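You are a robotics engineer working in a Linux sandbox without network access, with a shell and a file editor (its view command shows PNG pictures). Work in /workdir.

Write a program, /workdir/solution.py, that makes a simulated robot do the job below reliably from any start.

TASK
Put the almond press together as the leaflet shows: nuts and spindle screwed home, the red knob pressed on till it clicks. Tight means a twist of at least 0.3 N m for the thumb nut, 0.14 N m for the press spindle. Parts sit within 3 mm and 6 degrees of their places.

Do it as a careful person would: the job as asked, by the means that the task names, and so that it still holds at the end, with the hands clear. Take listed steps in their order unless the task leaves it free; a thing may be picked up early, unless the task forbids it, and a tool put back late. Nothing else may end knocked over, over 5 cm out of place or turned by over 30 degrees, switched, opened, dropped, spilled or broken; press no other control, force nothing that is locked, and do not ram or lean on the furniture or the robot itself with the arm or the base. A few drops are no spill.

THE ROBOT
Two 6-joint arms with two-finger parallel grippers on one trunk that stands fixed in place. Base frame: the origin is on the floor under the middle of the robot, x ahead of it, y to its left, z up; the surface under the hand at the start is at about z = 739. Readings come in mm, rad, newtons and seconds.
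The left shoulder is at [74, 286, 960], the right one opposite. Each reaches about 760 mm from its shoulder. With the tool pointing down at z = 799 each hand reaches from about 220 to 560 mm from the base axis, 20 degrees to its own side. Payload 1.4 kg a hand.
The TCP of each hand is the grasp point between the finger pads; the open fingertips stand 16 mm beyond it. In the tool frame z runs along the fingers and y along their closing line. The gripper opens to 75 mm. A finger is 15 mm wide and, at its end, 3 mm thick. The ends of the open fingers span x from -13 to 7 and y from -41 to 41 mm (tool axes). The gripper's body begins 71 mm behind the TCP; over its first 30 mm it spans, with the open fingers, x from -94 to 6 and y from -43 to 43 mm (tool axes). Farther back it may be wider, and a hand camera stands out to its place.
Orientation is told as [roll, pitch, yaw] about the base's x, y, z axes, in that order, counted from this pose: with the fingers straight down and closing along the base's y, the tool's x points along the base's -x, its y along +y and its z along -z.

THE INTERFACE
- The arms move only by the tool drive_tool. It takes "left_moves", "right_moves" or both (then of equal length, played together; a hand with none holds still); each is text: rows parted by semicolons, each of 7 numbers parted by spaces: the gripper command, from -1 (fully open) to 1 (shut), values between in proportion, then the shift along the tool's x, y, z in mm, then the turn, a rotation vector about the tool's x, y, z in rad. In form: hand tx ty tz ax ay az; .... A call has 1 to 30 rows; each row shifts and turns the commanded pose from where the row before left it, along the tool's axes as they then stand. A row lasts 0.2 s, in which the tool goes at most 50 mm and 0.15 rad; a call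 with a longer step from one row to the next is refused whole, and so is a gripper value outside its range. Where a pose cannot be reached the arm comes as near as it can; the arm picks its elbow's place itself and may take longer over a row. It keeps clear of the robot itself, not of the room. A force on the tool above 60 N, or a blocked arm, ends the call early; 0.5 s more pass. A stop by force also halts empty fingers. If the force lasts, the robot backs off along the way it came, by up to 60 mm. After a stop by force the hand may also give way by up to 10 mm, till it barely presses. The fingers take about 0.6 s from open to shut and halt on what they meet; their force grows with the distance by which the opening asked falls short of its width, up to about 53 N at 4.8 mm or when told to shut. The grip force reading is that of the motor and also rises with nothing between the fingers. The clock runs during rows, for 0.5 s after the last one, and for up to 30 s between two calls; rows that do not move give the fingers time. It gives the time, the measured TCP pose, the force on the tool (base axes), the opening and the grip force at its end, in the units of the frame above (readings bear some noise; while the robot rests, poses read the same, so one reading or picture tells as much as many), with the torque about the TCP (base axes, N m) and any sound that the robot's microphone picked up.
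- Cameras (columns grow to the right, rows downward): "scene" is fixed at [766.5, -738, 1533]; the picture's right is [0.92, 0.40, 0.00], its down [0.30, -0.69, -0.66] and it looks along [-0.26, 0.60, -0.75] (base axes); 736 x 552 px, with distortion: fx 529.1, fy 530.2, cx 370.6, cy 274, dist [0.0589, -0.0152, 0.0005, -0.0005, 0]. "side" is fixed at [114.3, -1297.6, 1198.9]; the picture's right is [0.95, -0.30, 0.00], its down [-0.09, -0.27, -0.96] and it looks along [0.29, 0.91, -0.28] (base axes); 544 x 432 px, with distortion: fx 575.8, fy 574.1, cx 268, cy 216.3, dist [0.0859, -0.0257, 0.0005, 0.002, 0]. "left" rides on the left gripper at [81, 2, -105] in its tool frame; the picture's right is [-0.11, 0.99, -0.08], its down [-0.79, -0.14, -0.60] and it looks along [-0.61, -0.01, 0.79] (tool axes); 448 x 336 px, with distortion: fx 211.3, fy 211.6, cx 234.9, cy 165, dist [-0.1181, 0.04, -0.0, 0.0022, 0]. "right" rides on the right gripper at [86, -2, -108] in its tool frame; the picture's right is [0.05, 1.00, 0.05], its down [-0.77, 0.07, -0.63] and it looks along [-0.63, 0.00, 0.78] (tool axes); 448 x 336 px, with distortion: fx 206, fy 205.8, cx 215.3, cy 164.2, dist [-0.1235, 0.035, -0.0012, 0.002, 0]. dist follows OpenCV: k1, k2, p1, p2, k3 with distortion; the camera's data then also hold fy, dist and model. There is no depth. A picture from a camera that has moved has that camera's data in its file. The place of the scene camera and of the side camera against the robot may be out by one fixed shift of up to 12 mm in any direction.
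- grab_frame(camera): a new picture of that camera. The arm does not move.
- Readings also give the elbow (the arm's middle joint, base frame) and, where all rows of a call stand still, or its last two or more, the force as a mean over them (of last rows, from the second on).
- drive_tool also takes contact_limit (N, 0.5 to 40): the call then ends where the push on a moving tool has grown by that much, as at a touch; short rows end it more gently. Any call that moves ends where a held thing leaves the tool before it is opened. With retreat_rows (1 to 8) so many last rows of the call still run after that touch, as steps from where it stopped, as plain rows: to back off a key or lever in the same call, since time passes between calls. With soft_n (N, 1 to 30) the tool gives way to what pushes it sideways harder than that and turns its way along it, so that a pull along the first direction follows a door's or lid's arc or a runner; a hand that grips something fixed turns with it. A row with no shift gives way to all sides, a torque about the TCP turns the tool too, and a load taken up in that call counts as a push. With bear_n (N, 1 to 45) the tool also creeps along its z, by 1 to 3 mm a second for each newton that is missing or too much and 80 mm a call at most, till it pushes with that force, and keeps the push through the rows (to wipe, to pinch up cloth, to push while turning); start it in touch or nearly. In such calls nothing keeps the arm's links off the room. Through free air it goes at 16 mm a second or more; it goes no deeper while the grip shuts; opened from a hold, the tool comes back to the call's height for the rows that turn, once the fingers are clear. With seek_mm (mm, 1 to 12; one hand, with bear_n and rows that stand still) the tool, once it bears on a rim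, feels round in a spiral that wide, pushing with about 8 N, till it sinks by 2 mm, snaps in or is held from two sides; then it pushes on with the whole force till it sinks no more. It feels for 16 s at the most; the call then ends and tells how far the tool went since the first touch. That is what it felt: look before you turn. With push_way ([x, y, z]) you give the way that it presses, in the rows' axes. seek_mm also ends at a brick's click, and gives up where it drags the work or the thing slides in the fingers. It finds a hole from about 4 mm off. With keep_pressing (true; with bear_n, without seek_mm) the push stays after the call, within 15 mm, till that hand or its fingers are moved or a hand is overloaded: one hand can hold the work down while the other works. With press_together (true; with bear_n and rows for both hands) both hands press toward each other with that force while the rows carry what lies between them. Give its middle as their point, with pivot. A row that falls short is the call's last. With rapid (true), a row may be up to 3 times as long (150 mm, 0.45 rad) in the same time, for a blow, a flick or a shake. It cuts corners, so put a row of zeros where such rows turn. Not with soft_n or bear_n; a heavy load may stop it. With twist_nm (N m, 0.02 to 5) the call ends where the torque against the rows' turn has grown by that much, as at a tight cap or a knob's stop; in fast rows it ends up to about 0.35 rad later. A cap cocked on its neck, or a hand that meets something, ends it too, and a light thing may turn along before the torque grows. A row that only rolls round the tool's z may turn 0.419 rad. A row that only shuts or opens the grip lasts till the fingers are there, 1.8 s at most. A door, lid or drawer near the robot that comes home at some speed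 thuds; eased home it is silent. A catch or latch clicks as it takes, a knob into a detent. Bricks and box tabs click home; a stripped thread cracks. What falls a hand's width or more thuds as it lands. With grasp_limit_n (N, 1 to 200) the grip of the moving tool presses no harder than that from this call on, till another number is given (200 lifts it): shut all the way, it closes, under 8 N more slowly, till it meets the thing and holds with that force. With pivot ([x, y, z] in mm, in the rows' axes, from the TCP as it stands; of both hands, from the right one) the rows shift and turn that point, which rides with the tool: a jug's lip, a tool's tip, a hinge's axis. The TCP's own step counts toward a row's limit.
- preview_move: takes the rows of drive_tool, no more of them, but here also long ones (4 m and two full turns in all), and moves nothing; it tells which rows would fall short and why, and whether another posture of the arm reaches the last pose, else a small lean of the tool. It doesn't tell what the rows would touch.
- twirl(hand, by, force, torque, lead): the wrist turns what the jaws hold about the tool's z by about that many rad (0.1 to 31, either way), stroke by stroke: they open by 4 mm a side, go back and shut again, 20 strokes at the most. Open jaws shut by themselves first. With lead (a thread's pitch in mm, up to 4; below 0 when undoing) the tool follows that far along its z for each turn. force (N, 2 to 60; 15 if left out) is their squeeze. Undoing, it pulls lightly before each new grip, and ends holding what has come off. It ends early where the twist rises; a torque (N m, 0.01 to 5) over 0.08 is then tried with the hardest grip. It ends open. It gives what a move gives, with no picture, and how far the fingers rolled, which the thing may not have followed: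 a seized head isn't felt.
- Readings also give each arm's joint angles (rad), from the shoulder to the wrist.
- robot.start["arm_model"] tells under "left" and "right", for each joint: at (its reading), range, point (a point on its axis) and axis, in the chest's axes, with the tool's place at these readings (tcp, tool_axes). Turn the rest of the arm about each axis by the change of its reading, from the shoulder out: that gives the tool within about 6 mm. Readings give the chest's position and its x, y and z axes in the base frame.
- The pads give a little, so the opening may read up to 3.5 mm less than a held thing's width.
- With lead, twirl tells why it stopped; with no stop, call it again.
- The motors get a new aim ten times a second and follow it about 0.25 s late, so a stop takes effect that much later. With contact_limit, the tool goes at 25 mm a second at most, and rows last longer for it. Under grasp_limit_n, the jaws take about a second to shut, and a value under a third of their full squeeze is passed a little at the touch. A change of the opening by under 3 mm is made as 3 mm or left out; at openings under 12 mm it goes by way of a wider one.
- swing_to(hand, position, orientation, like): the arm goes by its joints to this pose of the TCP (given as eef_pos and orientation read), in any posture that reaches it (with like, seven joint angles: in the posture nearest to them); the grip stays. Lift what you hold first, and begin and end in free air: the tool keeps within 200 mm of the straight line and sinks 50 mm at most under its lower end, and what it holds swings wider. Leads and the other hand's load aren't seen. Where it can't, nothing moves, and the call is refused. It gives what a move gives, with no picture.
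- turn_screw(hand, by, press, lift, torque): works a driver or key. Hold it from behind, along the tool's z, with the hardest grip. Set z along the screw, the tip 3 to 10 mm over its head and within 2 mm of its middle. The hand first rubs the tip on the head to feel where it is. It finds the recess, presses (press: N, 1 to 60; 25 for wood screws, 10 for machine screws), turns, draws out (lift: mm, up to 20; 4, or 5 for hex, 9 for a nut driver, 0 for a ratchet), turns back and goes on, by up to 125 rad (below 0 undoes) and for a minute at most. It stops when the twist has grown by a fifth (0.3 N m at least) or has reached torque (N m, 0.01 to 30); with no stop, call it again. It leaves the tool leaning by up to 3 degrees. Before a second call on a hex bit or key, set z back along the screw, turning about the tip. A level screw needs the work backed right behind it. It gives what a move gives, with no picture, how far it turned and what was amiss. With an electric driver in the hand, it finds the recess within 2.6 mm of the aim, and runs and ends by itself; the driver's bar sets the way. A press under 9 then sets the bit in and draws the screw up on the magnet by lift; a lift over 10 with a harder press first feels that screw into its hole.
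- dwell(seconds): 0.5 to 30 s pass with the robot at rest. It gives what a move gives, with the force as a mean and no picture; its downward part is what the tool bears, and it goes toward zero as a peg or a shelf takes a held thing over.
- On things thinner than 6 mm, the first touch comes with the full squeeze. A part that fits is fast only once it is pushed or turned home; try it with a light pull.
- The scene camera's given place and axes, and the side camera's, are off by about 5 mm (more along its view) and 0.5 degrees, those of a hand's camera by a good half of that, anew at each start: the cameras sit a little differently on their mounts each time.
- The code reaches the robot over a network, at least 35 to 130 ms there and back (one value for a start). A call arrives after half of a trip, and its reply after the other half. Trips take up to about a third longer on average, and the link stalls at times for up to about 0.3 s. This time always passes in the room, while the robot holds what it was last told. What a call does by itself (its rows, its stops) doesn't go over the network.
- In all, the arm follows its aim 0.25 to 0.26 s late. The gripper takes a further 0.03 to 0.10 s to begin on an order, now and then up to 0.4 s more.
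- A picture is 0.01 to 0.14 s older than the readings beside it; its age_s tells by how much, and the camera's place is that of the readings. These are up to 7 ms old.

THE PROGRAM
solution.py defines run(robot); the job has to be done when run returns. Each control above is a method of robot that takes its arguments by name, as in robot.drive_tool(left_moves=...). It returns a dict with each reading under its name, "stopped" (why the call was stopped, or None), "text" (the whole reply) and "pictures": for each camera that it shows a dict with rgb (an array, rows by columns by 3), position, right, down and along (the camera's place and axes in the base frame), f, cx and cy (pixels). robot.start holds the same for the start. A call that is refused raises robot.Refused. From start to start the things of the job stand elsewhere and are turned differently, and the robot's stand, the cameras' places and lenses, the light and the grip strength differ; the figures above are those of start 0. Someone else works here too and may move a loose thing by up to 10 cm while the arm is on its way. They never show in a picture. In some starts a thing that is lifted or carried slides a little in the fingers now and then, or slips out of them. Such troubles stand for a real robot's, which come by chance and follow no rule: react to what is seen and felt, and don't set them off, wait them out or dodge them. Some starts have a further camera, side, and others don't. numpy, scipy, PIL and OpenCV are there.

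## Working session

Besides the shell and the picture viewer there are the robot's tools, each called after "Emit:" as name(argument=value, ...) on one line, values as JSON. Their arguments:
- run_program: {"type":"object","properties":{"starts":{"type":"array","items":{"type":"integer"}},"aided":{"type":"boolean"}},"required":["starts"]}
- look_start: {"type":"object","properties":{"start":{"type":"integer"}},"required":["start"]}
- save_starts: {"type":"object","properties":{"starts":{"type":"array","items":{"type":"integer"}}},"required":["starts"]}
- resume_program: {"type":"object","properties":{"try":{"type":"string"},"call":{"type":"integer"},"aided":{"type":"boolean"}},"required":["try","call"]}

Start 0 reads:
t: 0.0
left_eef_pos: [271.1, 53.1, 984.1]
left_orientation: [-0.002, -0.026, -0.014]
left_ft_force: [-0.7, 0.7, 0.0]
left_wrist_torque: [0.02, -0.05, 0.01]
left_opening: 75.0
left_finger_force: 0.0
left_joint angles: [0.778, 0.304, 0.0, 1.454, 1.365, 1.588, 0.764]
left_elbow: [130.1, 229.9, 1212.2]
right_eef_pos: [314.0, -242.7, 982.1]
right_orientation: [0.002, -0.01, 0.009]
right_ft_force: [0.2, -0.6, -0.1]
right_wrist_torque: [0.01, -0.02, -0.01]
right_opening: 75.0
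right_finger_force: 0.1
right_joint angles: [0.19, 0.108, 0.0, 1.7, 1.321, 1.571, 0.182]
right_elbow: [108.1, -290.8, 1222.0]
chest position: [0.0, 0.1, 960.1]
chest axes: [[1.0, -0.0001, 0.0], [0.0001, 1.0, 0.0], [0.0, 0.0, 1.0]]
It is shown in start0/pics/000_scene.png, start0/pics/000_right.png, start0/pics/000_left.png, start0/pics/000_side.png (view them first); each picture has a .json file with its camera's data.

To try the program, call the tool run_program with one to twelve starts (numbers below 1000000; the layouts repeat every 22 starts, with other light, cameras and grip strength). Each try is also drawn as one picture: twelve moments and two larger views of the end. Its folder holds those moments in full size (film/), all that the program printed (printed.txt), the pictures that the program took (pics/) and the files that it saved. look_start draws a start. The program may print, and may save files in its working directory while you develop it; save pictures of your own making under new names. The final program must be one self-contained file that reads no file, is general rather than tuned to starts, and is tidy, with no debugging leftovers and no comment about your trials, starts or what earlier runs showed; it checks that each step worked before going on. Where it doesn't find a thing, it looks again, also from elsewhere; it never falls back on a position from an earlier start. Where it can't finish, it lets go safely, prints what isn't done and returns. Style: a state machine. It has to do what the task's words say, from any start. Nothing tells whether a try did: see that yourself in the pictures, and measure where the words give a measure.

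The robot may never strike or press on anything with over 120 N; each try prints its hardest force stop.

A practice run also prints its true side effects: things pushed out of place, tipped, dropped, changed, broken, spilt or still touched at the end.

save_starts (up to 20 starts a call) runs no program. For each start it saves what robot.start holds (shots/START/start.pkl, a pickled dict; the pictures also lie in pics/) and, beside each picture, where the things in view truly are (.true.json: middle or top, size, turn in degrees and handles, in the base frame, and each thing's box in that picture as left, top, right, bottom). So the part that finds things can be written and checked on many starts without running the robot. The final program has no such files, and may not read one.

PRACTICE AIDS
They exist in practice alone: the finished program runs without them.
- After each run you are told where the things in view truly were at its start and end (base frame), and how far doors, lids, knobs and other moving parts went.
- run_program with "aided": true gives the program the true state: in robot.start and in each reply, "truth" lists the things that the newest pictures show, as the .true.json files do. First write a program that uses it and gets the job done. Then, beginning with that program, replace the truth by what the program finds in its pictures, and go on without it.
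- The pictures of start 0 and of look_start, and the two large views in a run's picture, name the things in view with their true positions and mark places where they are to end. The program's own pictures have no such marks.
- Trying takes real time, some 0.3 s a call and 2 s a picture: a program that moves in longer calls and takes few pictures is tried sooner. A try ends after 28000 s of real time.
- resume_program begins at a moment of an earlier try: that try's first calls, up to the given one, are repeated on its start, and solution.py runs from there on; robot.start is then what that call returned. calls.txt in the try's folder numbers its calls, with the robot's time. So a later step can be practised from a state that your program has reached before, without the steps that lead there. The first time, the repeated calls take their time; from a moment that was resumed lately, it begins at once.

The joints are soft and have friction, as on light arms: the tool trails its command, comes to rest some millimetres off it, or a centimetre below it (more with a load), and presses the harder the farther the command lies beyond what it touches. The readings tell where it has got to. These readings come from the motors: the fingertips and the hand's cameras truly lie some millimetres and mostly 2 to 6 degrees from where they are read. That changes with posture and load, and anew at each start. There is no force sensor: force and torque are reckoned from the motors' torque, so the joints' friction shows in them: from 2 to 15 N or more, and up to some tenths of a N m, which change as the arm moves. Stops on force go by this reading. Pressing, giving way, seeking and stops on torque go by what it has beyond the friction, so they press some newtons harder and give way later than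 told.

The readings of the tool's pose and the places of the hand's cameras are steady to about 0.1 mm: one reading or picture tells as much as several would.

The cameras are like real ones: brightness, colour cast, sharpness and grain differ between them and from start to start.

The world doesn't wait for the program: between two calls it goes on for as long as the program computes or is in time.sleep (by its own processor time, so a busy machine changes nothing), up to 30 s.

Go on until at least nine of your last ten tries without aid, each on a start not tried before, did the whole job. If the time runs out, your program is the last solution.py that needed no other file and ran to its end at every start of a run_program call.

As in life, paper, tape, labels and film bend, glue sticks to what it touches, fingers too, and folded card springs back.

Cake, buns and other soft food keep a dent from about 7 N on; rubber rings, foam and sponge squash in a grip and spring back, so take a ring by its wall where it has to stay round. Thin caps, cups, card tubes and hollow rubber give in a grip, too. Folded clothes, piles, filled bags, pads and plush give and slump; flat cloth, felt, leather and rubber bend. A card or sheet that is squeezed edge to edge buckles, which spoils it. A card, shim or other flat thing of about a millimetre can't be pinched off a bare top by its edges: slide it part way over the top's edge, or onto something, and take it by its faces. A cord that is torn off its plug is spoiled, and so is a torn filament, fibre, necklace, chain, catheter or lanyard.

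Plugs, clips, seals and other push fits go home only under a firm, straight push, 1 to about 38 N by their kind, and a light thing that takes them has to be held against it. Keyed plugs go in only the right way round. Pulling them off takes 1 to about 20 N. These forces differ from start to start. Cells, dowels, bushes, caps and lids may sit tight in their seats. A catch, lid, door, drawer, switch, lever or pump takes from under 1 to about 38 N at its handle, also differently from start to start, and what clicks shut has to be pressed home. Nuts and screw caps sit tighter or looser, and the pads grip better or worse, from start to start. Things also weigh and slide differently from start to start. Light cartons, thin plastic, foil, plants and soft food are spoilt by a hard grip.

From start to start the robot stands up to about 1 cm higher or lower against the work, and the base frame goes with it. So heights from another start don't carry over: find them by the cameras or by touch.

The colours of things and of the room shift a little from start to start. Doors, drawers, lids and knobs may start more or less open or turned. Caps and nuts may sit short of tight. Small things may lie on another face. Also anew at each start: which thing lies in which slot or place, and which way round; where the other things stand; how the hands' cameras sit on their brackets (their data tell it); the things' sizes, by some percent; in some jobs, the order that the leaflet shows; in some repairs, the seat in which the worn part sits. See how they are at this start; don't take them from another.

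```bash
cd /workdir; ls -laR . | head -50; cat start0/pics/*.json; nproc; free -g; python3 -V; pip list 2>/dev/null
```

```text
.:
total 16
drwxr-xr-x  4 agent agent 4096 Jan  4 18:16 .
drwxr-xr-x 22 root  root  4096 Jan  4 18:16 ..
drwxr-xr-x  2 agent agent 4096 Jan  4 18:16 pics
drwxr-xr-x  3 agent agent 4096 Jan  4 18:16 start0

./pics:
total 8
drwxr-xr-x 2 agent agent 4096 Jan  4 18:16 .
drwxr-xr-x 4 agent agent 4096 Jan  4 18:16 ..

./start0:
total 12
drwxr-xr-x 3 agent agent 4096 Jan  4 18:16 .
drwxr-xr-x 4 agent agent 4096 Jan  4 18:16 ..
drwxr-xr-x 2 agent agent 4096 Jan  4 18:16 pics

./start0/pics:
total 1284
drwxr-xr-x 2 agent agent   4096 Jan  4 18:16 .
drwxr-xr-x 3 agent agent   4096 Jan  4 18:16 ..
-rw-r--r-- 1 agent agent    268 Jan  1  1970 000_left.json
-rw-r--r-- 1 agent agent 226352 Jan  1  1970 000_left.png
-rw-r--r-- 1 agent agent    272 Jan  1  1970 000_right.json
-rw-r--r-- 1 agent agent 249480 Jan  1  1970 000_right.png
-rw-r--r-- 1 agent agent    272 Jan  1  1970 000_scene.json
-rw-r--r-- 1 agent agent 456061 Jan  1  1970 000_scene.png
-rw-r--r-- 1 agent agent    273 Jan  1  1970 000_side.json
-rw-r--r-- 1 agent agent 351928 Jan  1  1970 000_side.png
{"position": [188.3, 57.1, 1087.4], "right": [0.125, 0.9892, 0.0768], "down": [0.7671, -0.1454, 0.6248], "along": [0.6292, -0.0193, -0.777], "f": 211.3, "cx": 234.9, "cy": 165.0, "fy": 211.6, "dist": [-0.1181, 0.04, -0.0, 0.0022, 0], "model": "radial", "age_s": 0.082}{"position": [226.1, -246.8, 1089.5], "right": [-0.0628, 0.9969, -0.049], "down": [0.7658, 0.0796, 0.6381], "along": [0.64, 0.0025, -0.7684], "f": 206.0, "cx": 215.3, "cy": 164.2, "fy": 205.8, "dist": [-0.1235, 0.035, -0.0012, 0.002, 0], "model": "radial", "age_s": 0.082}{"position": [766.5, -738.0, 1533.0], "right": [0.9154, 0.4025, 0.0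], "down": [0.3038, -0.6909, -0.656], "along": [-0.264, 0.6005, -0.7548], "f": 529.1, "cx": 370.6, "cy": 274.0, "fy": 530.2, "dist": [0.0589, -0.0152, 0.0005, -0.0005, 0], "model": "radial", "age_s": 0.08}{"position": [114.3, -1297.6, 1198.9], "right": [0.9531, -0.3027, 0.0], "down": [-0.0858, -0.2701, -0.959], "along": [0.2903, 0.914, -0.2834], "f": 575.8, "cx": 268.0, "cy": 216.3, "fy": 574.1, "dist": [0.0859, -0.0257, 0.0005, 0.002, 0], "model": "radial", "age_s": 0.087}2
               total        used        free      shared  buff/cache   available
Mem:               3           0           3           0           0           3
Swap:              0           0           0
Python 3.13.15
```

View /workdir/start0/pics/000_scene.png

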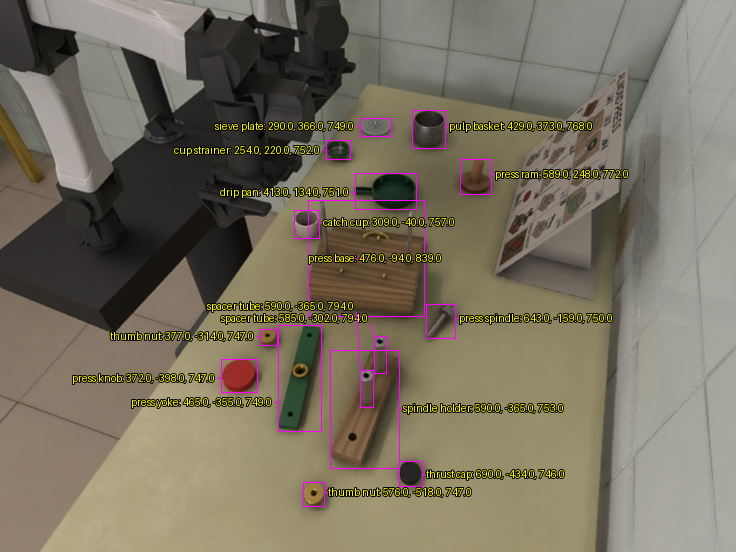

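View /workdir/start0/pics/000_right.png

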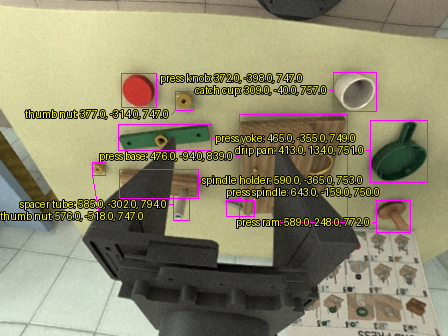

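View /workdir/start0/pics/000_left.png

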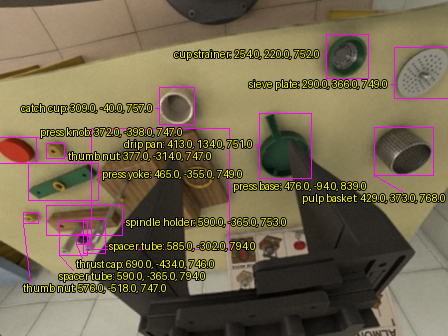

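View /workdir/start0/pics/000_side.png

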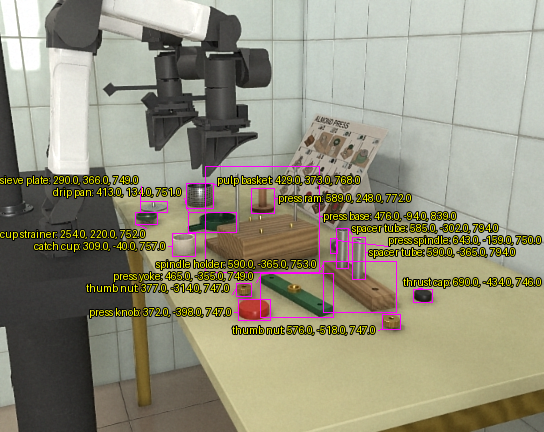

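Emit:
save_starts(starts=[0,1,2,3,4,5,6,7,8,9,10,11,12,13,14,15,16,17,18,19])

```text
shots/0: start.pkl, pics/000_scene.true.json, pics/000_right.true.json, pics/000_left.true.json, pics/000_side.true.json
shots/1: start.pkl, pics/000_scene.true.json, pics/000_right.true.json, pics/000_left.true.json, pics/000_side.true.json
shots/2: start.pkl, pics/000_scene.true.json, pics/000_right.true.json, pics/000_left.true.json, pics/000_side.true.json
shots/3: start.pkl, pics/000_scene.true.json, pics/000_right.true.json, pics/000_left.true.json, pics/000_side.true.json
shots/4: start.pkl, pics/000_scene.true.json, pics/000_right.true.json, pics/000_left.true.json, pics/000_side.true.json
shots/5: start.pkl, pics/000_scene.true.json, pics/000_right.true.json, pics/000_left.true.json, pics/000_side.true.json
shots/6: start.pkl, pics/000_scene.true.json, pics/000_right.true.json, pics/000_left.true.json, pics/000_side.true.json
shots/7: start.pkl, pics/000_scene.true.json, pics/000_right.true.json, pics/000_left.true.json, pics/000_side.true.json
shots/8: start.pkl, pics/000_scene.true.json, pics/000_right.true.json, pics/000_left.true.json, pics/000_side.true.json
shots/9: start.pkl, pics/000_scene.true.json, pics/000_right.true.json, pics/000_left.true.json, pics/000_side.true.json
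shots/10: start.pkl, pics/000_scene.true.json, pics/000_right.true.json, pics/000_left.true.json, pics/000_side.true.json
shots/11: start.pkl, pics/000_scene.true.json, pics/000_right.true.json, pics/000_left.true.json, pics/000_side.true.json
shots/12: start.pkl, pics/000_scene.true.json, pics/000_right.true.json, pics/000_left.true.json, pics/000_side.true.json
shots/13: start.pkl, pics/000_scene.true.json, pics/000_right.true.json, pics/000_left.true.json, pics/000_side.true.json
shots/14: start.pkl, pics/000_scene.true.json, pics/000_right.true.json, pics/000_left.true.json, pics/000_side.true.json
shots/15: start.pkl, pics/000_scene.true.json, pics/000_right.true.json, pics/000_left.true.json, pics/000_side.true.json
shots/16: start.pkl, pics/000_scene.true.json, pics/000_right.true.json, pics/000_left.true.json, pics/000_side.true.json
shots/17: start.pkl, pics/000_scene.true.json, pics/000_right.true.json, pics/000_left.true.json, pics/000_side.true.json
shots/18: start.pkl, pics/000_scene.true.json, pics/000_right.true.json, pics/000_left.true.json, pics/000_side.true.json
shots/19: start.pkl, pics/000_scene.true.json, pics/000_right.true.json, pics/000_left.true.json, pics/000_side.true.json
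```

```bash
cd /workdir; ls -R shots | head -40; cat shots/0/pics/*scene*.true.json; python3 -c "
import numpy, scipy, cv2, PIL; print(numpy.__version__, scipy.__version__, cv2.__version__, PIL.__version__)"; python3 -c "import torch"; python3 -c "import mujoco"; python3 -c "import matplotlib"; which gcc g++ cc
```

```text
shots:
0
1
10
11
12
13
14
15
16
17
18
19
2
3
4
5
6
7
8
9

shots/0:
pics
start.pkl

shots/0/pics:
000_left.json
000_left.png
000_left.true.json
000_right.json
000_right.png
000_right.true.json
000_scene.json
000_scene.png
000_scene.true.json
000_side.json
000_side.png
000_side.true.json

{"time_s": 0.0, "things": [{"name": "press base", "centre": [476.0, -94.0, 839.0], "size": [193.0, 193.0, 201.0], "yaw": -166.0, "tilt": 0, "foot_top_z": [739.0, 940.0], "box": [308, 200, 424, 316]}, {"name": "catch cup", "centre": [309.0, -40.0, 757.0], "size": [52.0, 51.0, 37.0], "yaw": 131.0, "tilt": 0, "foot_top_z": [739.0, 776.0], "box": [294, 210, 319, 238]}, {"name": "cup strainer", "centre": [254.0, 220.0, 752.0], "size": [56.0, 56.0, 25.0], "yaw": -147.0, "tilt": 0, "foot_top_z": [739.0, 764.0], "box": [326, 140, 350, 159]}, {"name": "drip pan", "centre": [413.0, 134.0, 751.0], "size": [98.0, 138.0, 23.0], "yaw": -70.0, "tilt": 0, "foot_top_z": [739.0, 762.0], "box": [355, 173, 416, 209]}, {"name": "sieve plate", "centre": [290.0, 366.0, 749.0], "size": [77.0, 77.0, 20.0], "yaw": 52.0, "tilt": 0, "foot_top_z": [739.0, 759.0], "box": [360, 118, 391, 136]}, {"name": "pulp basket", "centre": [429.0, 373.0, 768.0], "size": [77.0, 76.0, 58.0], "yaw": -8.0, "tilt": 0, "foot_top_z": [739.0, 797.0], "box": [412, 110, 445, 148]}, {"name": "press ram", "centre": [589.0, 248.0, 772.0], "size": [68.0, 68.0, 65.0], "yaw": -91.0, "tilt": 0, "foot_top_z": [739.0, 804.0], "box":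 [460, 159, 491, 194]}, {"name": "thrust cap", "centre": [690.0, -434.0, 746.0], "size": [32.0, 32.0, 13.0], "yaw": -46.0, "tilt": 0, "foot_top_z": [739.0, 752.0], "box": [399, 461, 422, 486]}, {"name": "press yoke", "centre": [465.0, -355.0, 749.0], "size": [189.0, 31.0, 20.0], "yaw": -73.0, "tilt": 0, "foot_top_z": [739.0, 759.0], "box": [278, 325, 321, 431]}, {"name": "spacer tube", "centre": [585.0, -302.0, 794.0], "size": [19.0, 19.0, 101.0], "yaw": -168.0, "tilt": 0, "foot_top_z": [744.0, 845.0], "box": [374, 336, 386, 373]}, {"name": "spacer tube", "centre": [590.0, -365.0, 794.0], "size": [19.0, 19.0, 101.0], "yaw": -8.0, "tilt": 0, "foot_top_z": [744.0, 845.0], "box": [360, 370, 373, 407]}, {"name": "press spindle", "centre": [643.0, -159.0, 750.0], "size": [27.0, 27.0, 80.0], "yaw": -49.0, "tilt": 82, "foot_top_z": [728.0, 771.0], "box": [426, 304, 455, 338]}, {"name": "press knob", "centre": [372.0, -398.0, 747.0], "size": [56.0, 56.0, 15.0], "yaw": 142.0, "tilt": 0, "foot_top_z": [739.0, 754.0], "box": [221, 359, 257, 392]}, {"name": "thumb nut", "centre": [377.0, -314.0, 747.0], "size": [29.0, 27.0, 16.0], "yaw": 87.0, "tilt": 0, "foot_top_z": [739.0, 755.0], "box": [260, 329, 277, 345]}, {"name": "thumb nut", "centre": [576.0, -518.0, 747.0], "size": [29.0, 27.0, 16.0], "yaw": 36.0, "tilt": 0, "foot_top_z": [739.0, 755.0], "box": [303, 482, 324, 506]}, {"name": "spindle holder", "centre": [590.0, -365.0, 753.0], "size": [183.0, 48.0, 29.0], "yaw": -85.0, "tilt": 0, "foot_top_z": [739.0, 768.0], "box": [330, 350, 399, 468]}]}2.3.5 1.16.1 4.12.0 12.3.0Traceback (most recent call last):
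  File "<string>", line 1, in <module>
    import torch
ModuleNotFoundError: No module named 'torch'
Traceback (most recent call last):
  File "<string>", line 1, in <module>
    import matplotlib
ModuleNotFoundError: No module named 'matplotlib'
which: no gcc in (/usr/local/sbin:/usr/local/bin:/usr/sbin:/usr/bin:/sbin:/bin)
which: no g++ in (/usr/local/sbin:/usr/local/bin:/usr/sbin:/usr/bin:/sbin:/bin)
which: no cc in (/usr/local/sbin:/usr/local/bin:/usr/sbin:/usr/bin:/sbin:/bin)
```

```bash
cd /workdir; cat > /tmp/m.py <<'E'
import pickle, numpy as np, cv2, json
s=pickle.load(open('shots/0/start.pkl','rb'))
for k,v in s.items():
    if k=='pictures':
        for c,p in v.items(): print(c,{a:(b if a!='rgb' else b.shape) for a,b in p.items()})
    else: print(k,v)
ims=[cv2.imread(f'shots/{i}/pics/000_scene.png') for i in range(20)]
print([i.shape for i in ims])
E
python3 /tmp/m.py
```

```text
stopped None
text t: 0.0
left_eef_pos: [271.1, 53.1, 984.1]
left_orientation: [-0.002, -0.026, -0.014]
left_ft_force: [-0.7, 0.7, 0.0]
left_wrist_torque: [0.02, -0.05, 0.01]
left_opening: 75.0
left_finger_force: 0.0
left_joint angles: [0.778, 0.304, 0.0, 1.454, 1.365, 1.588, 0.764]
left_elbow: [130.1, 229.9, 1212.2]
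right_eef_pos: [314.0, -242.7, 982.1]
right_orientation: [0.002, -0.01, 0.009]
right_ft_force: [0.2, -0.6, -0.1]
right_wrist_torque: [0.01, -0.02, -0.01]
right_opening: 75.0
right_finger_force: 0.1
right_joint angles: [0.19, 0.108, 0.0, 1.7, 1.321, 1.571, 0.182]
right_elbow: [108.1, -290.8, 1222.0]
chest position: [0.0, 0.1, 960.1]
chest axes: [[1.0, -0.0001, 0.0], [0.0001, 1.0, 0.0], [0.0, 0.0, 1.0]]
t 0.0
left_eef_pos [271.1, 53.1, 984.1]
left_orientation [-0.002, -0.026, -0.014]
left_ft_force [-0.7, 0.7, 0.0]
left_wrist_torque [0.02, -0.05, 0.01]
left_opening 75.0
left_finger_force 0.0
left_joint angles [0.778, 0.304, 0.0, 1.454, 1.365, 1.588, 0.764]
left_elbow [130.1, 229.9, 1212.2]
right_eef_pos [314.0, -242.7, 982.1]
right_orientation [0.002, -0.01, 0.009]
right_ft_force [0.2, -0.6, -0.1]
right_wrist_torque [0.01, -0.02, -0.01]
right_opening 75.0
right_finger_force 0.1
right_joint angles [0.19, 0.108, 0.0, 1.7, 1.321, 1.571, 0.182]
right_elbow [108.1, -290.8, 1222.0]
chest position [0.0, 0.1, 960.1]
chest axes [[1.0, -0.0001, 0.0], [0.0001, 1.0, 0.0], [0.0, 0.0, 1.0]]
scene {'position': array([ 766.5, -738. , 1533. ]), 'right': array([0.9154, 0.4025, 0.    ]), 'down': array([ 0.3038, -0.6909, -0.656 ]), 'along': array([-0.264 ,  0.6005, -0.7548]), 'f': 529.1, 'cx': 370.6, 'cy': 274.0, 'fy': 530.2, 'dist': array([ 0.0589, -0.0152,  0.0005, -0.0005,  0.    ]), 'model': 'radial', 'age_s': 0.08, 'rgb': (552, 736, 3)}
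right {'position': array([ 226.1, -246.8, 1089.5]), 'right': array([-0.0628,  0.9969, -0.049 ]), 'down': array([0.7658, 0.0796, 0.6381]), 'along': array([ 0.64  ,  0.0025, -0.7684]), 'f': 206.0, 'cx': 215.3, 'cy': 164.2, 'fy': 205.8, 'dist': array([-0.1235,  0.035 , -0.0012,  0.002 ,  0.    ]), 'model': 'radial', 'age_s': 0.082, 'rgb': (336, 448, 3)}
left {'position': array([ 188.3,   57.1, 1087.4]), 'right': array([0.125 , 0.9892, 0.0768]), 'down': array([ 0.7671, -0.1454,  0.6248]), 'along': array([ 0.6292, -0.0193, -0.777 ]), 'f': 211.3, 'cx': 234.9, 'cy': 165.0, 'fy': 211.6, 'dist': array([-0.1181,  0.04  , -0.    ,  0.0022,  0.    ]), 'model': 'radial', 'age_s': 0.082, 'rgb': (336, 448, 3)}
side {'position': array([  114.3, -1297.6,  1198.9]), 'right': array([ 0.9531, -0.3027,  0.    ]), 'down': array([-0.0858, -0.2701, -0.959 ]), 'along': array([ 0.2903,  0.914 , -0.2834]), 'f': 575.8, 'cx': 268.0, 'cy': 216.3, 'fy': 574.1, 'dist': array([ 0.0859, -0.0257,  0.0005,  0.002 ,  0.    ]), 'model': 'radial', 'age_s': 0.087, 'rgb': (432, 544, 3)}
arm_model {'left': {'at': [0.77859, 0.30369, 0.0, 1.45351, 1.36467, 1.58773, 0.76498], 'range': [[-2.58309, 3.01942], [-1.53589, 2.05949], [0.0, 0.0], [0.03491, 3.05433], [-1.53589, 1.53589], [0.03491, 3.10669], [-2.05949, 2.05949]], 'point': [[60.0, 300.0, -40.9], [74.2, 285.9, 0.0], [74.2, 285.9, 0.0], [130.4, 230.5, 251.9], [309.7, 53.6, 265.4], [338.9, 24.8, 192.2], [311.7, 52.5, 156.2]], 'axis': [[0.0, 0.0, -1.0], [0.7023, 0.7119, 0.0], [0.0, 0.0, 0.0], [0.7023, 0.7119, 0.0], [0.7023, 0.7119, 0.0], [0.7117, -0.7022, 0.0196], [-0.0258, 0.0017, 0.9997]], 'slides': [False, False, False, False, False, False, False], 'tcp': [271.1, 52.9, 24.1], 'tool_axes': [[-0.9996, 0.0136, -0.0258], [0.0136, 0.9999, -0.0014], [0.0258, -0.0017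, -0.9997]]}, 'right': {'at': [0.19076, 0.10873, 0.0, 1.7003, 1.32139, 1.57097, 0.18221], 'range': [[-2.58309, 3.01942], [-1.53589, 2.05949], [0.0, 0.0], [0.03491, 3.05433], [-1.53589, 1.53589], [0.03491, 3.10669], [-2.05949, 2.05949]], 'point': [[60.0, -300.0, -40.9], [79.6, -296.2, 0.0], [79.6, -296.2, 0.0], [107.8, -290.8, 262.4], [355.4, -242.9, 262.9], [395.0, -235.3, 189.4], [356.6, -242.7, 153.6]], 'axis': [[0.0, 0.0, 1.0], [-0.1896, 0.9819, 0.0], [0.0, 0.0, 0.0], [-0.1896, 0.9819, 0.0], [-0.1896, 0.9819, 0.0], [-0.9818, -0.1896, -0.0112], [0.011, 0.0019, -0.9999]], 'slides': [False, False, False, False, False, False, False], 'tcp': [314.1, -242.9, 22.2], 'tool_axes': [[-0.9999, -0.0086, -0.0111], [-0.0086, 1.0, 0.0018], [0.011, 0.0019, -0.9999]]}}
[(552, 736, 3), (552, 736, 3), (552, 736, 3), (552, 736, 3), (552, 736, 3), (552, 736, 3), (552, 736, 3), (552, 736, 3), (552, 736, 3), (552, 736, 3), (552, 736, 3), (552, 736, 3), (552, 736, 3), (552, 736, 3), (552, 736, 3), (552, 736, 3), (552, 736, 3), (552, 736, 3), (552, 736, 3), (552, 736, 3)]
```

View /workdir/shots/0/pics/000_scene.png

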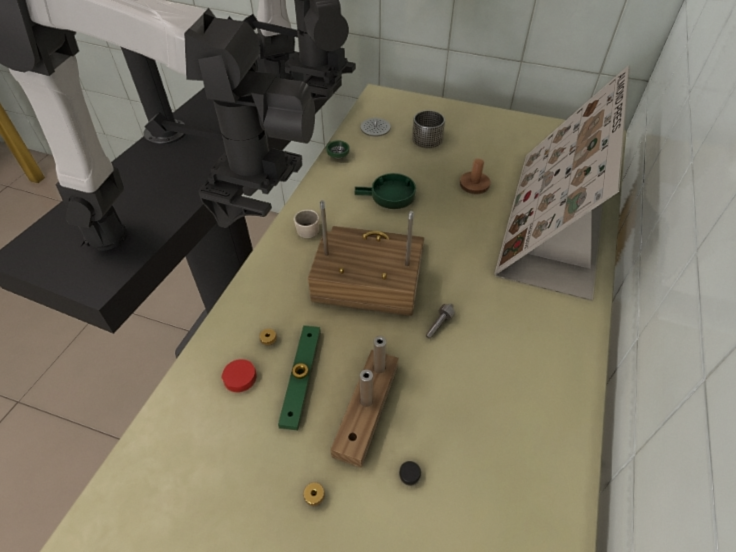

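```bash
cd /workdir; mkdir -p v; cat > /tmp/m.py <<'E'
import pickle, numpy as np, cv2, json
ims=[cv2.imread(f'shots/{i}/pics/000_scene.png') for i in range(20)]
for k in range(5):
    a=ims[4*k:4*k+4]
    for j,i in enumerate(a): cv2.putText(i,str(4*k+j),(10,30),0,1,(0,255,255),2)
    cv2.imwrite(f'v/sc{k}.png',np.vstack([np.hstack(a[:2]),np.hstack(a[2:])]))
import glob
T={}
for i in range(20):
    d={}
    for f in sorted(glob.glob(f'shots/{i}/pics/*.true.json')):
        for t in json.load(open(f))['things']:
            d[(t['name'],tuple(t['centre']))]=t
    for (n,c),t in d.items():
        T.setdefault(n,[]).append((i,t))
for n,l in T.items():
    print(n,len(l))
    if n in('press base','press spindle','spindle holder') or len(l)<20:
        for i,t in l: print('  ',i,t['centre'],t['size'],t['yaw'],t['tilt'],t['foot_top_z'],{k:v for k,v in t.items() if k not in('name','centre','size','yaw','tilt','foot_top_z','box')})
    else:
        c=np.array([t['centre'] for i,t in l]); s=np.array([t['size'] for i,t in l])
        print('  ',c.min(0),c.max(0),s.min(0),s.max(0),set(t['tilt'] for i,t in l))
E
python3 /tmp/m.py
```

```text
press base 20
   0 [476.0, -94.0, 839.0] [193.0, 193.0, 201.0] -166.0 0 [739.0, 940.0] {}
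   1 [517.0, -262.0, 846.0] [194.0, 194.0, 202.0] 79.0 0 [745.0, 947.0] {}
   2 [475.0, -108.0, 839.0] [186.0, 186.0, 193.0] 173.0 0 [743.0, 936.0] {}
   3 [553.0, -74.0, 845.0] [186.0, 186.0, 194.0] -110.0 0 [748.0, 942.0] {}
   4 [508.0, 49.0, 836.0] [190.0, 190.0, 198.0] -89.0 0 [737.0, 935.0] {}
   5 [502.0, -216.0, 833.0] [187.0, 187.0, 195.0] 64.0 0 [735.0, 930.0] {}
   6 [478.0, -173.0, 841.0] [197.0, 197.0, 205.0] 127.0 0 [739.0, 944.0] {}
   7 [422.0, -145.0, 843.0] [199.0, 199.0, 207.0] -152.0 0 [739.0, 947.0] {}
   8 [620.0, 189.0, 833.0] [194.0, 194.0, 202.0] 90.0 0 [732.0, 934.0] {}
   9 [457.0, 120.0, 835.0] [188.0, 188.0, 196.0] -24.0 0 [737.0, 933.0] {}
   10 [500.0, 118.0, 846.0] [192.0, 192.0, 200.0] -100.0 0 [746.0, 946.0] {}
   11 [486.0, -118.0, 846.0] [187.0, 187.0, 195.0] -83.0 0 [749.0, 944.0] {}
   12 [478.0, 155.0, 841.0] [190.0, 190.0, 198.0] -89.0 0 [742.0, 940.0] {}
   13 [516.0, 257.0, 841.0] [194.0, 195.0, 203.0] 8.0 0 [740.0, 943.0] {}
   14 [534.0, 154.0, 848.0] [198.0, 198.0, 206.0] -102.0 0 [745.0, 951.0] {}
   15 [516.0, 100.0, 846.0] [196.0, 196.0, 204.0] -53.0 0 [744.0, 948.0] {}
   16 [533.0, -104.0, 843.0] [189.0, 189.0, 197.0] -76.0 0 [744.0, 941.0] {}
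   17 [516.0, 206.0, 843.0] [199.0, 199.0, 207.0] -53.0 0 [739.0, 947.0] {}
   18 [392.0, -71.0, 831.0] [187.0, 187.0, 195.0] -172.0 0 [733.0, 928.0] {}
   19 [554.0, 200.0, 842.0] [187.0, 187.0, 195.0] -152.0 0 [744.0, 939.0] {}
catch cup 20
   [ 220. -217.  751.] [671. 572. 767.] [50. 49. 35.] [54. 52. 38.] {0}
cup strainer 20
   [ 165. -603.  745.] [701. 527. 761.] [54. 54. 24.] [58. 58. 26.] {0}
drip pan 20
   [332. -29. 744.] [607. 455. 760.] [ 95. 133.  22.] [101. 142.  24.] {0}
sieve plate 20
   [ 235. -580.  742.] [703. 685. 758.] [74. 74. 19.] [79. 79. 21.] {0}
pulp basket 20
   [ 292. -304.  761.] [659. 658. 777.] [74. 73. 56.] [79. 78. 60.] {0}
press ram 20
   [ 283. -124.  765.] [713. 598. 780.] [66. 66. 63.] [71. 71. 68.] {0}
thrust cap 20
   [ 257. -591.  739.] [690. 451. 755.] [31. 31. 13.] [33. 33. 14.] {0}
press yoke 20
   [ 225. -721.  742.] [738. 118. 758.] [182.  30.  19.] [195.  32.  21.] {0}
spacer tube 40
   [ 437. -520.  787.] [710.  14. 802.] [19. 19. 97.] [ 20.  20. 104.] {0}
press spindle 20
   0 [643.0, -159.0, 750.0] [27.0, 27.0, 80.0] -49.0 82 [728.0, 771.0] {}
   1 [362.0, -618.0, 756.0] [27.0, 27.0, 80.0] 0.0 82 [734.0, 777.0] {}
   2 [658.0, -293.0, 753.0] [26.0, 26.0, 77.0] 155.0 82 [732.0, 774.0] {}
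   3 [291.0, -298.0, 759.0] [26.0, 26.0, 77.0] 129.0 82 [738.0, 779.0] {}
   4 [682.0, -141.0, 748.0] [27.0, 27.0, 79.0] -73.0 82 [727.0, 769.0] {}
   5 [216.0, -468.0, 746.0] [26.0, 26.0, 78.0] 157.0 82 [725.0, 766.0] {}
   6 [366.0, -485.0, 750.0] [28.0, 28.0, 82.0] -67.0 82 [728.0, 772.0] {}
   7 [709.0, -239.0, 751.0] [28.0, 28.0, 82.0] 53.0 82 [728.0, 773.0] {}
   8 [476.0, 29.0, 743.0] [27.0, 27.0, 80.0] -110.0 82 [722.0, 765.0] {}
   9 [486.0, -265.0, 748.0] [26.0, 26.0, 78.0] 23.0 82 [727.0, 769.0] {}
   10 [593.0, -223.0, 757.0] [27.0, 27.0, 80.0] -164.0 82 [735.0, 778.0] {}
   11 [414.0, -400.0, 759.0] [26.0, 26.0, 78.0] 178.0 82 [738.0, 780.0] {}
   12 [716.0, -63.0, 752.0] [27.0, 27.0, 79.0] 142.0 82 [731.0, 774.0] {}
   13 [485.0, -105.0, 751.0] [27.0, 27.0, 81.0] -78.0 82 [729.0, 773.0] {}
   14 [667.0, 35.0, 757.0] [28.0, 28.0, 82.0] 147.0 82 [731.0, 782.0] {}
   15 [390.0, -112.0, 755.0] [27.0, 27.0, 81.0] 152.0 82 [733.0, 777.0] {}
   16 [620.0, -273.0, 755.0] [27.0, 27.0, 79.0] 47.0 82 [734.0, 776.0] {}
   17 [410.0, -141.0, 751.0] [28.0, 28.0, 82.0] -164.0 82 [728.0, 773.0] {}
   18 [354.0, -520.0, 744.0] [26.0, 26.0, 78.0] -159.0 82 [723.0, 764.0] {}
   19 [735.0, 24.0, 755.0] [26.0, 26.0, 78.0] 59.0 82 [734.0, 776.0] {}
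press knob 20
   [ 262. -477.  740.] [763. 675. 756.] [54. 54. 15.] [58. 58. 16.] {0}
thumb nut 40
   [ 177. -633.  741.] [689. 531. 757.] [28. 26. 16.] [30. 28. 17.] {0}
spindle holder 15
   0 [590.0, -365.0, 753.0] [183.0, 48.0, 29.0] -85.0 0 [739.0, 768.0] {}
   1 [571.0, -520.0, 760.0] [184.0, 48.0, 29.0] -96.0 0 [745.0, 774.0] {}
   2 [572.0, -412.0, 757.0] [176.0, 46.0, 28.0] -85.0 0 [743.0, 771.0] {}
   3 [516.0, -283.0, 762.0] [177.0, 47.0, 28.0] -103.0 0 [748.0, 776.0] {}
   4 [478.0, -188.0, 752.0] [180.0, 47.0, 28.0] -58.0 0 [737.0, 766.0] {}
   5 [437.0, -452.0, 749.0] [178.0, 47.0, 28.0] -95.0 0 [735.0, 763.0] {}
   6 [588.0, -430.0, 754.0] [187.0, 49.0, 30.0] -89.0 0 [739.0, 768.0] {}
   7 [585.0, -367.0, 754.0] [189.0, 50.0, 30.0] -100.0 0 [739.0, 769.0] {}
   9 [482.0, -120.0, 751.0] [179.0, 47.0, 28.0] -132.0 0 [737.0, 765.0] {}
   10 [494.0, -202.0, 760.0] [183.0, 48.0, 29.0] -110.0 0 [746.0, 775.0] {}
   12 [596.0, -121.0, 756.0] [181.0, 48.0, 29.0] -80.0 0 [742.0, 770.0] {}
   13 [613.0, -47.0, 755.0] [185.0, 49.0, 29.0] -104.0 0 [740.0, 769.0] {}
   15 [524.0, -128.0, 759.0] [186.0, 49.0, 29.0] -41.0 0 [744.0, 773.0] {}
   16 [564.0, -417.0, 758.0] [180.0, 47.0, 28.0] -75.0 0 [744.0, 773.0] {}
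   19 [537.0, -53.0, 758.0] [178.0, 47.0, 28.0] -96.0 0 [744.0, 772.0] {}
```

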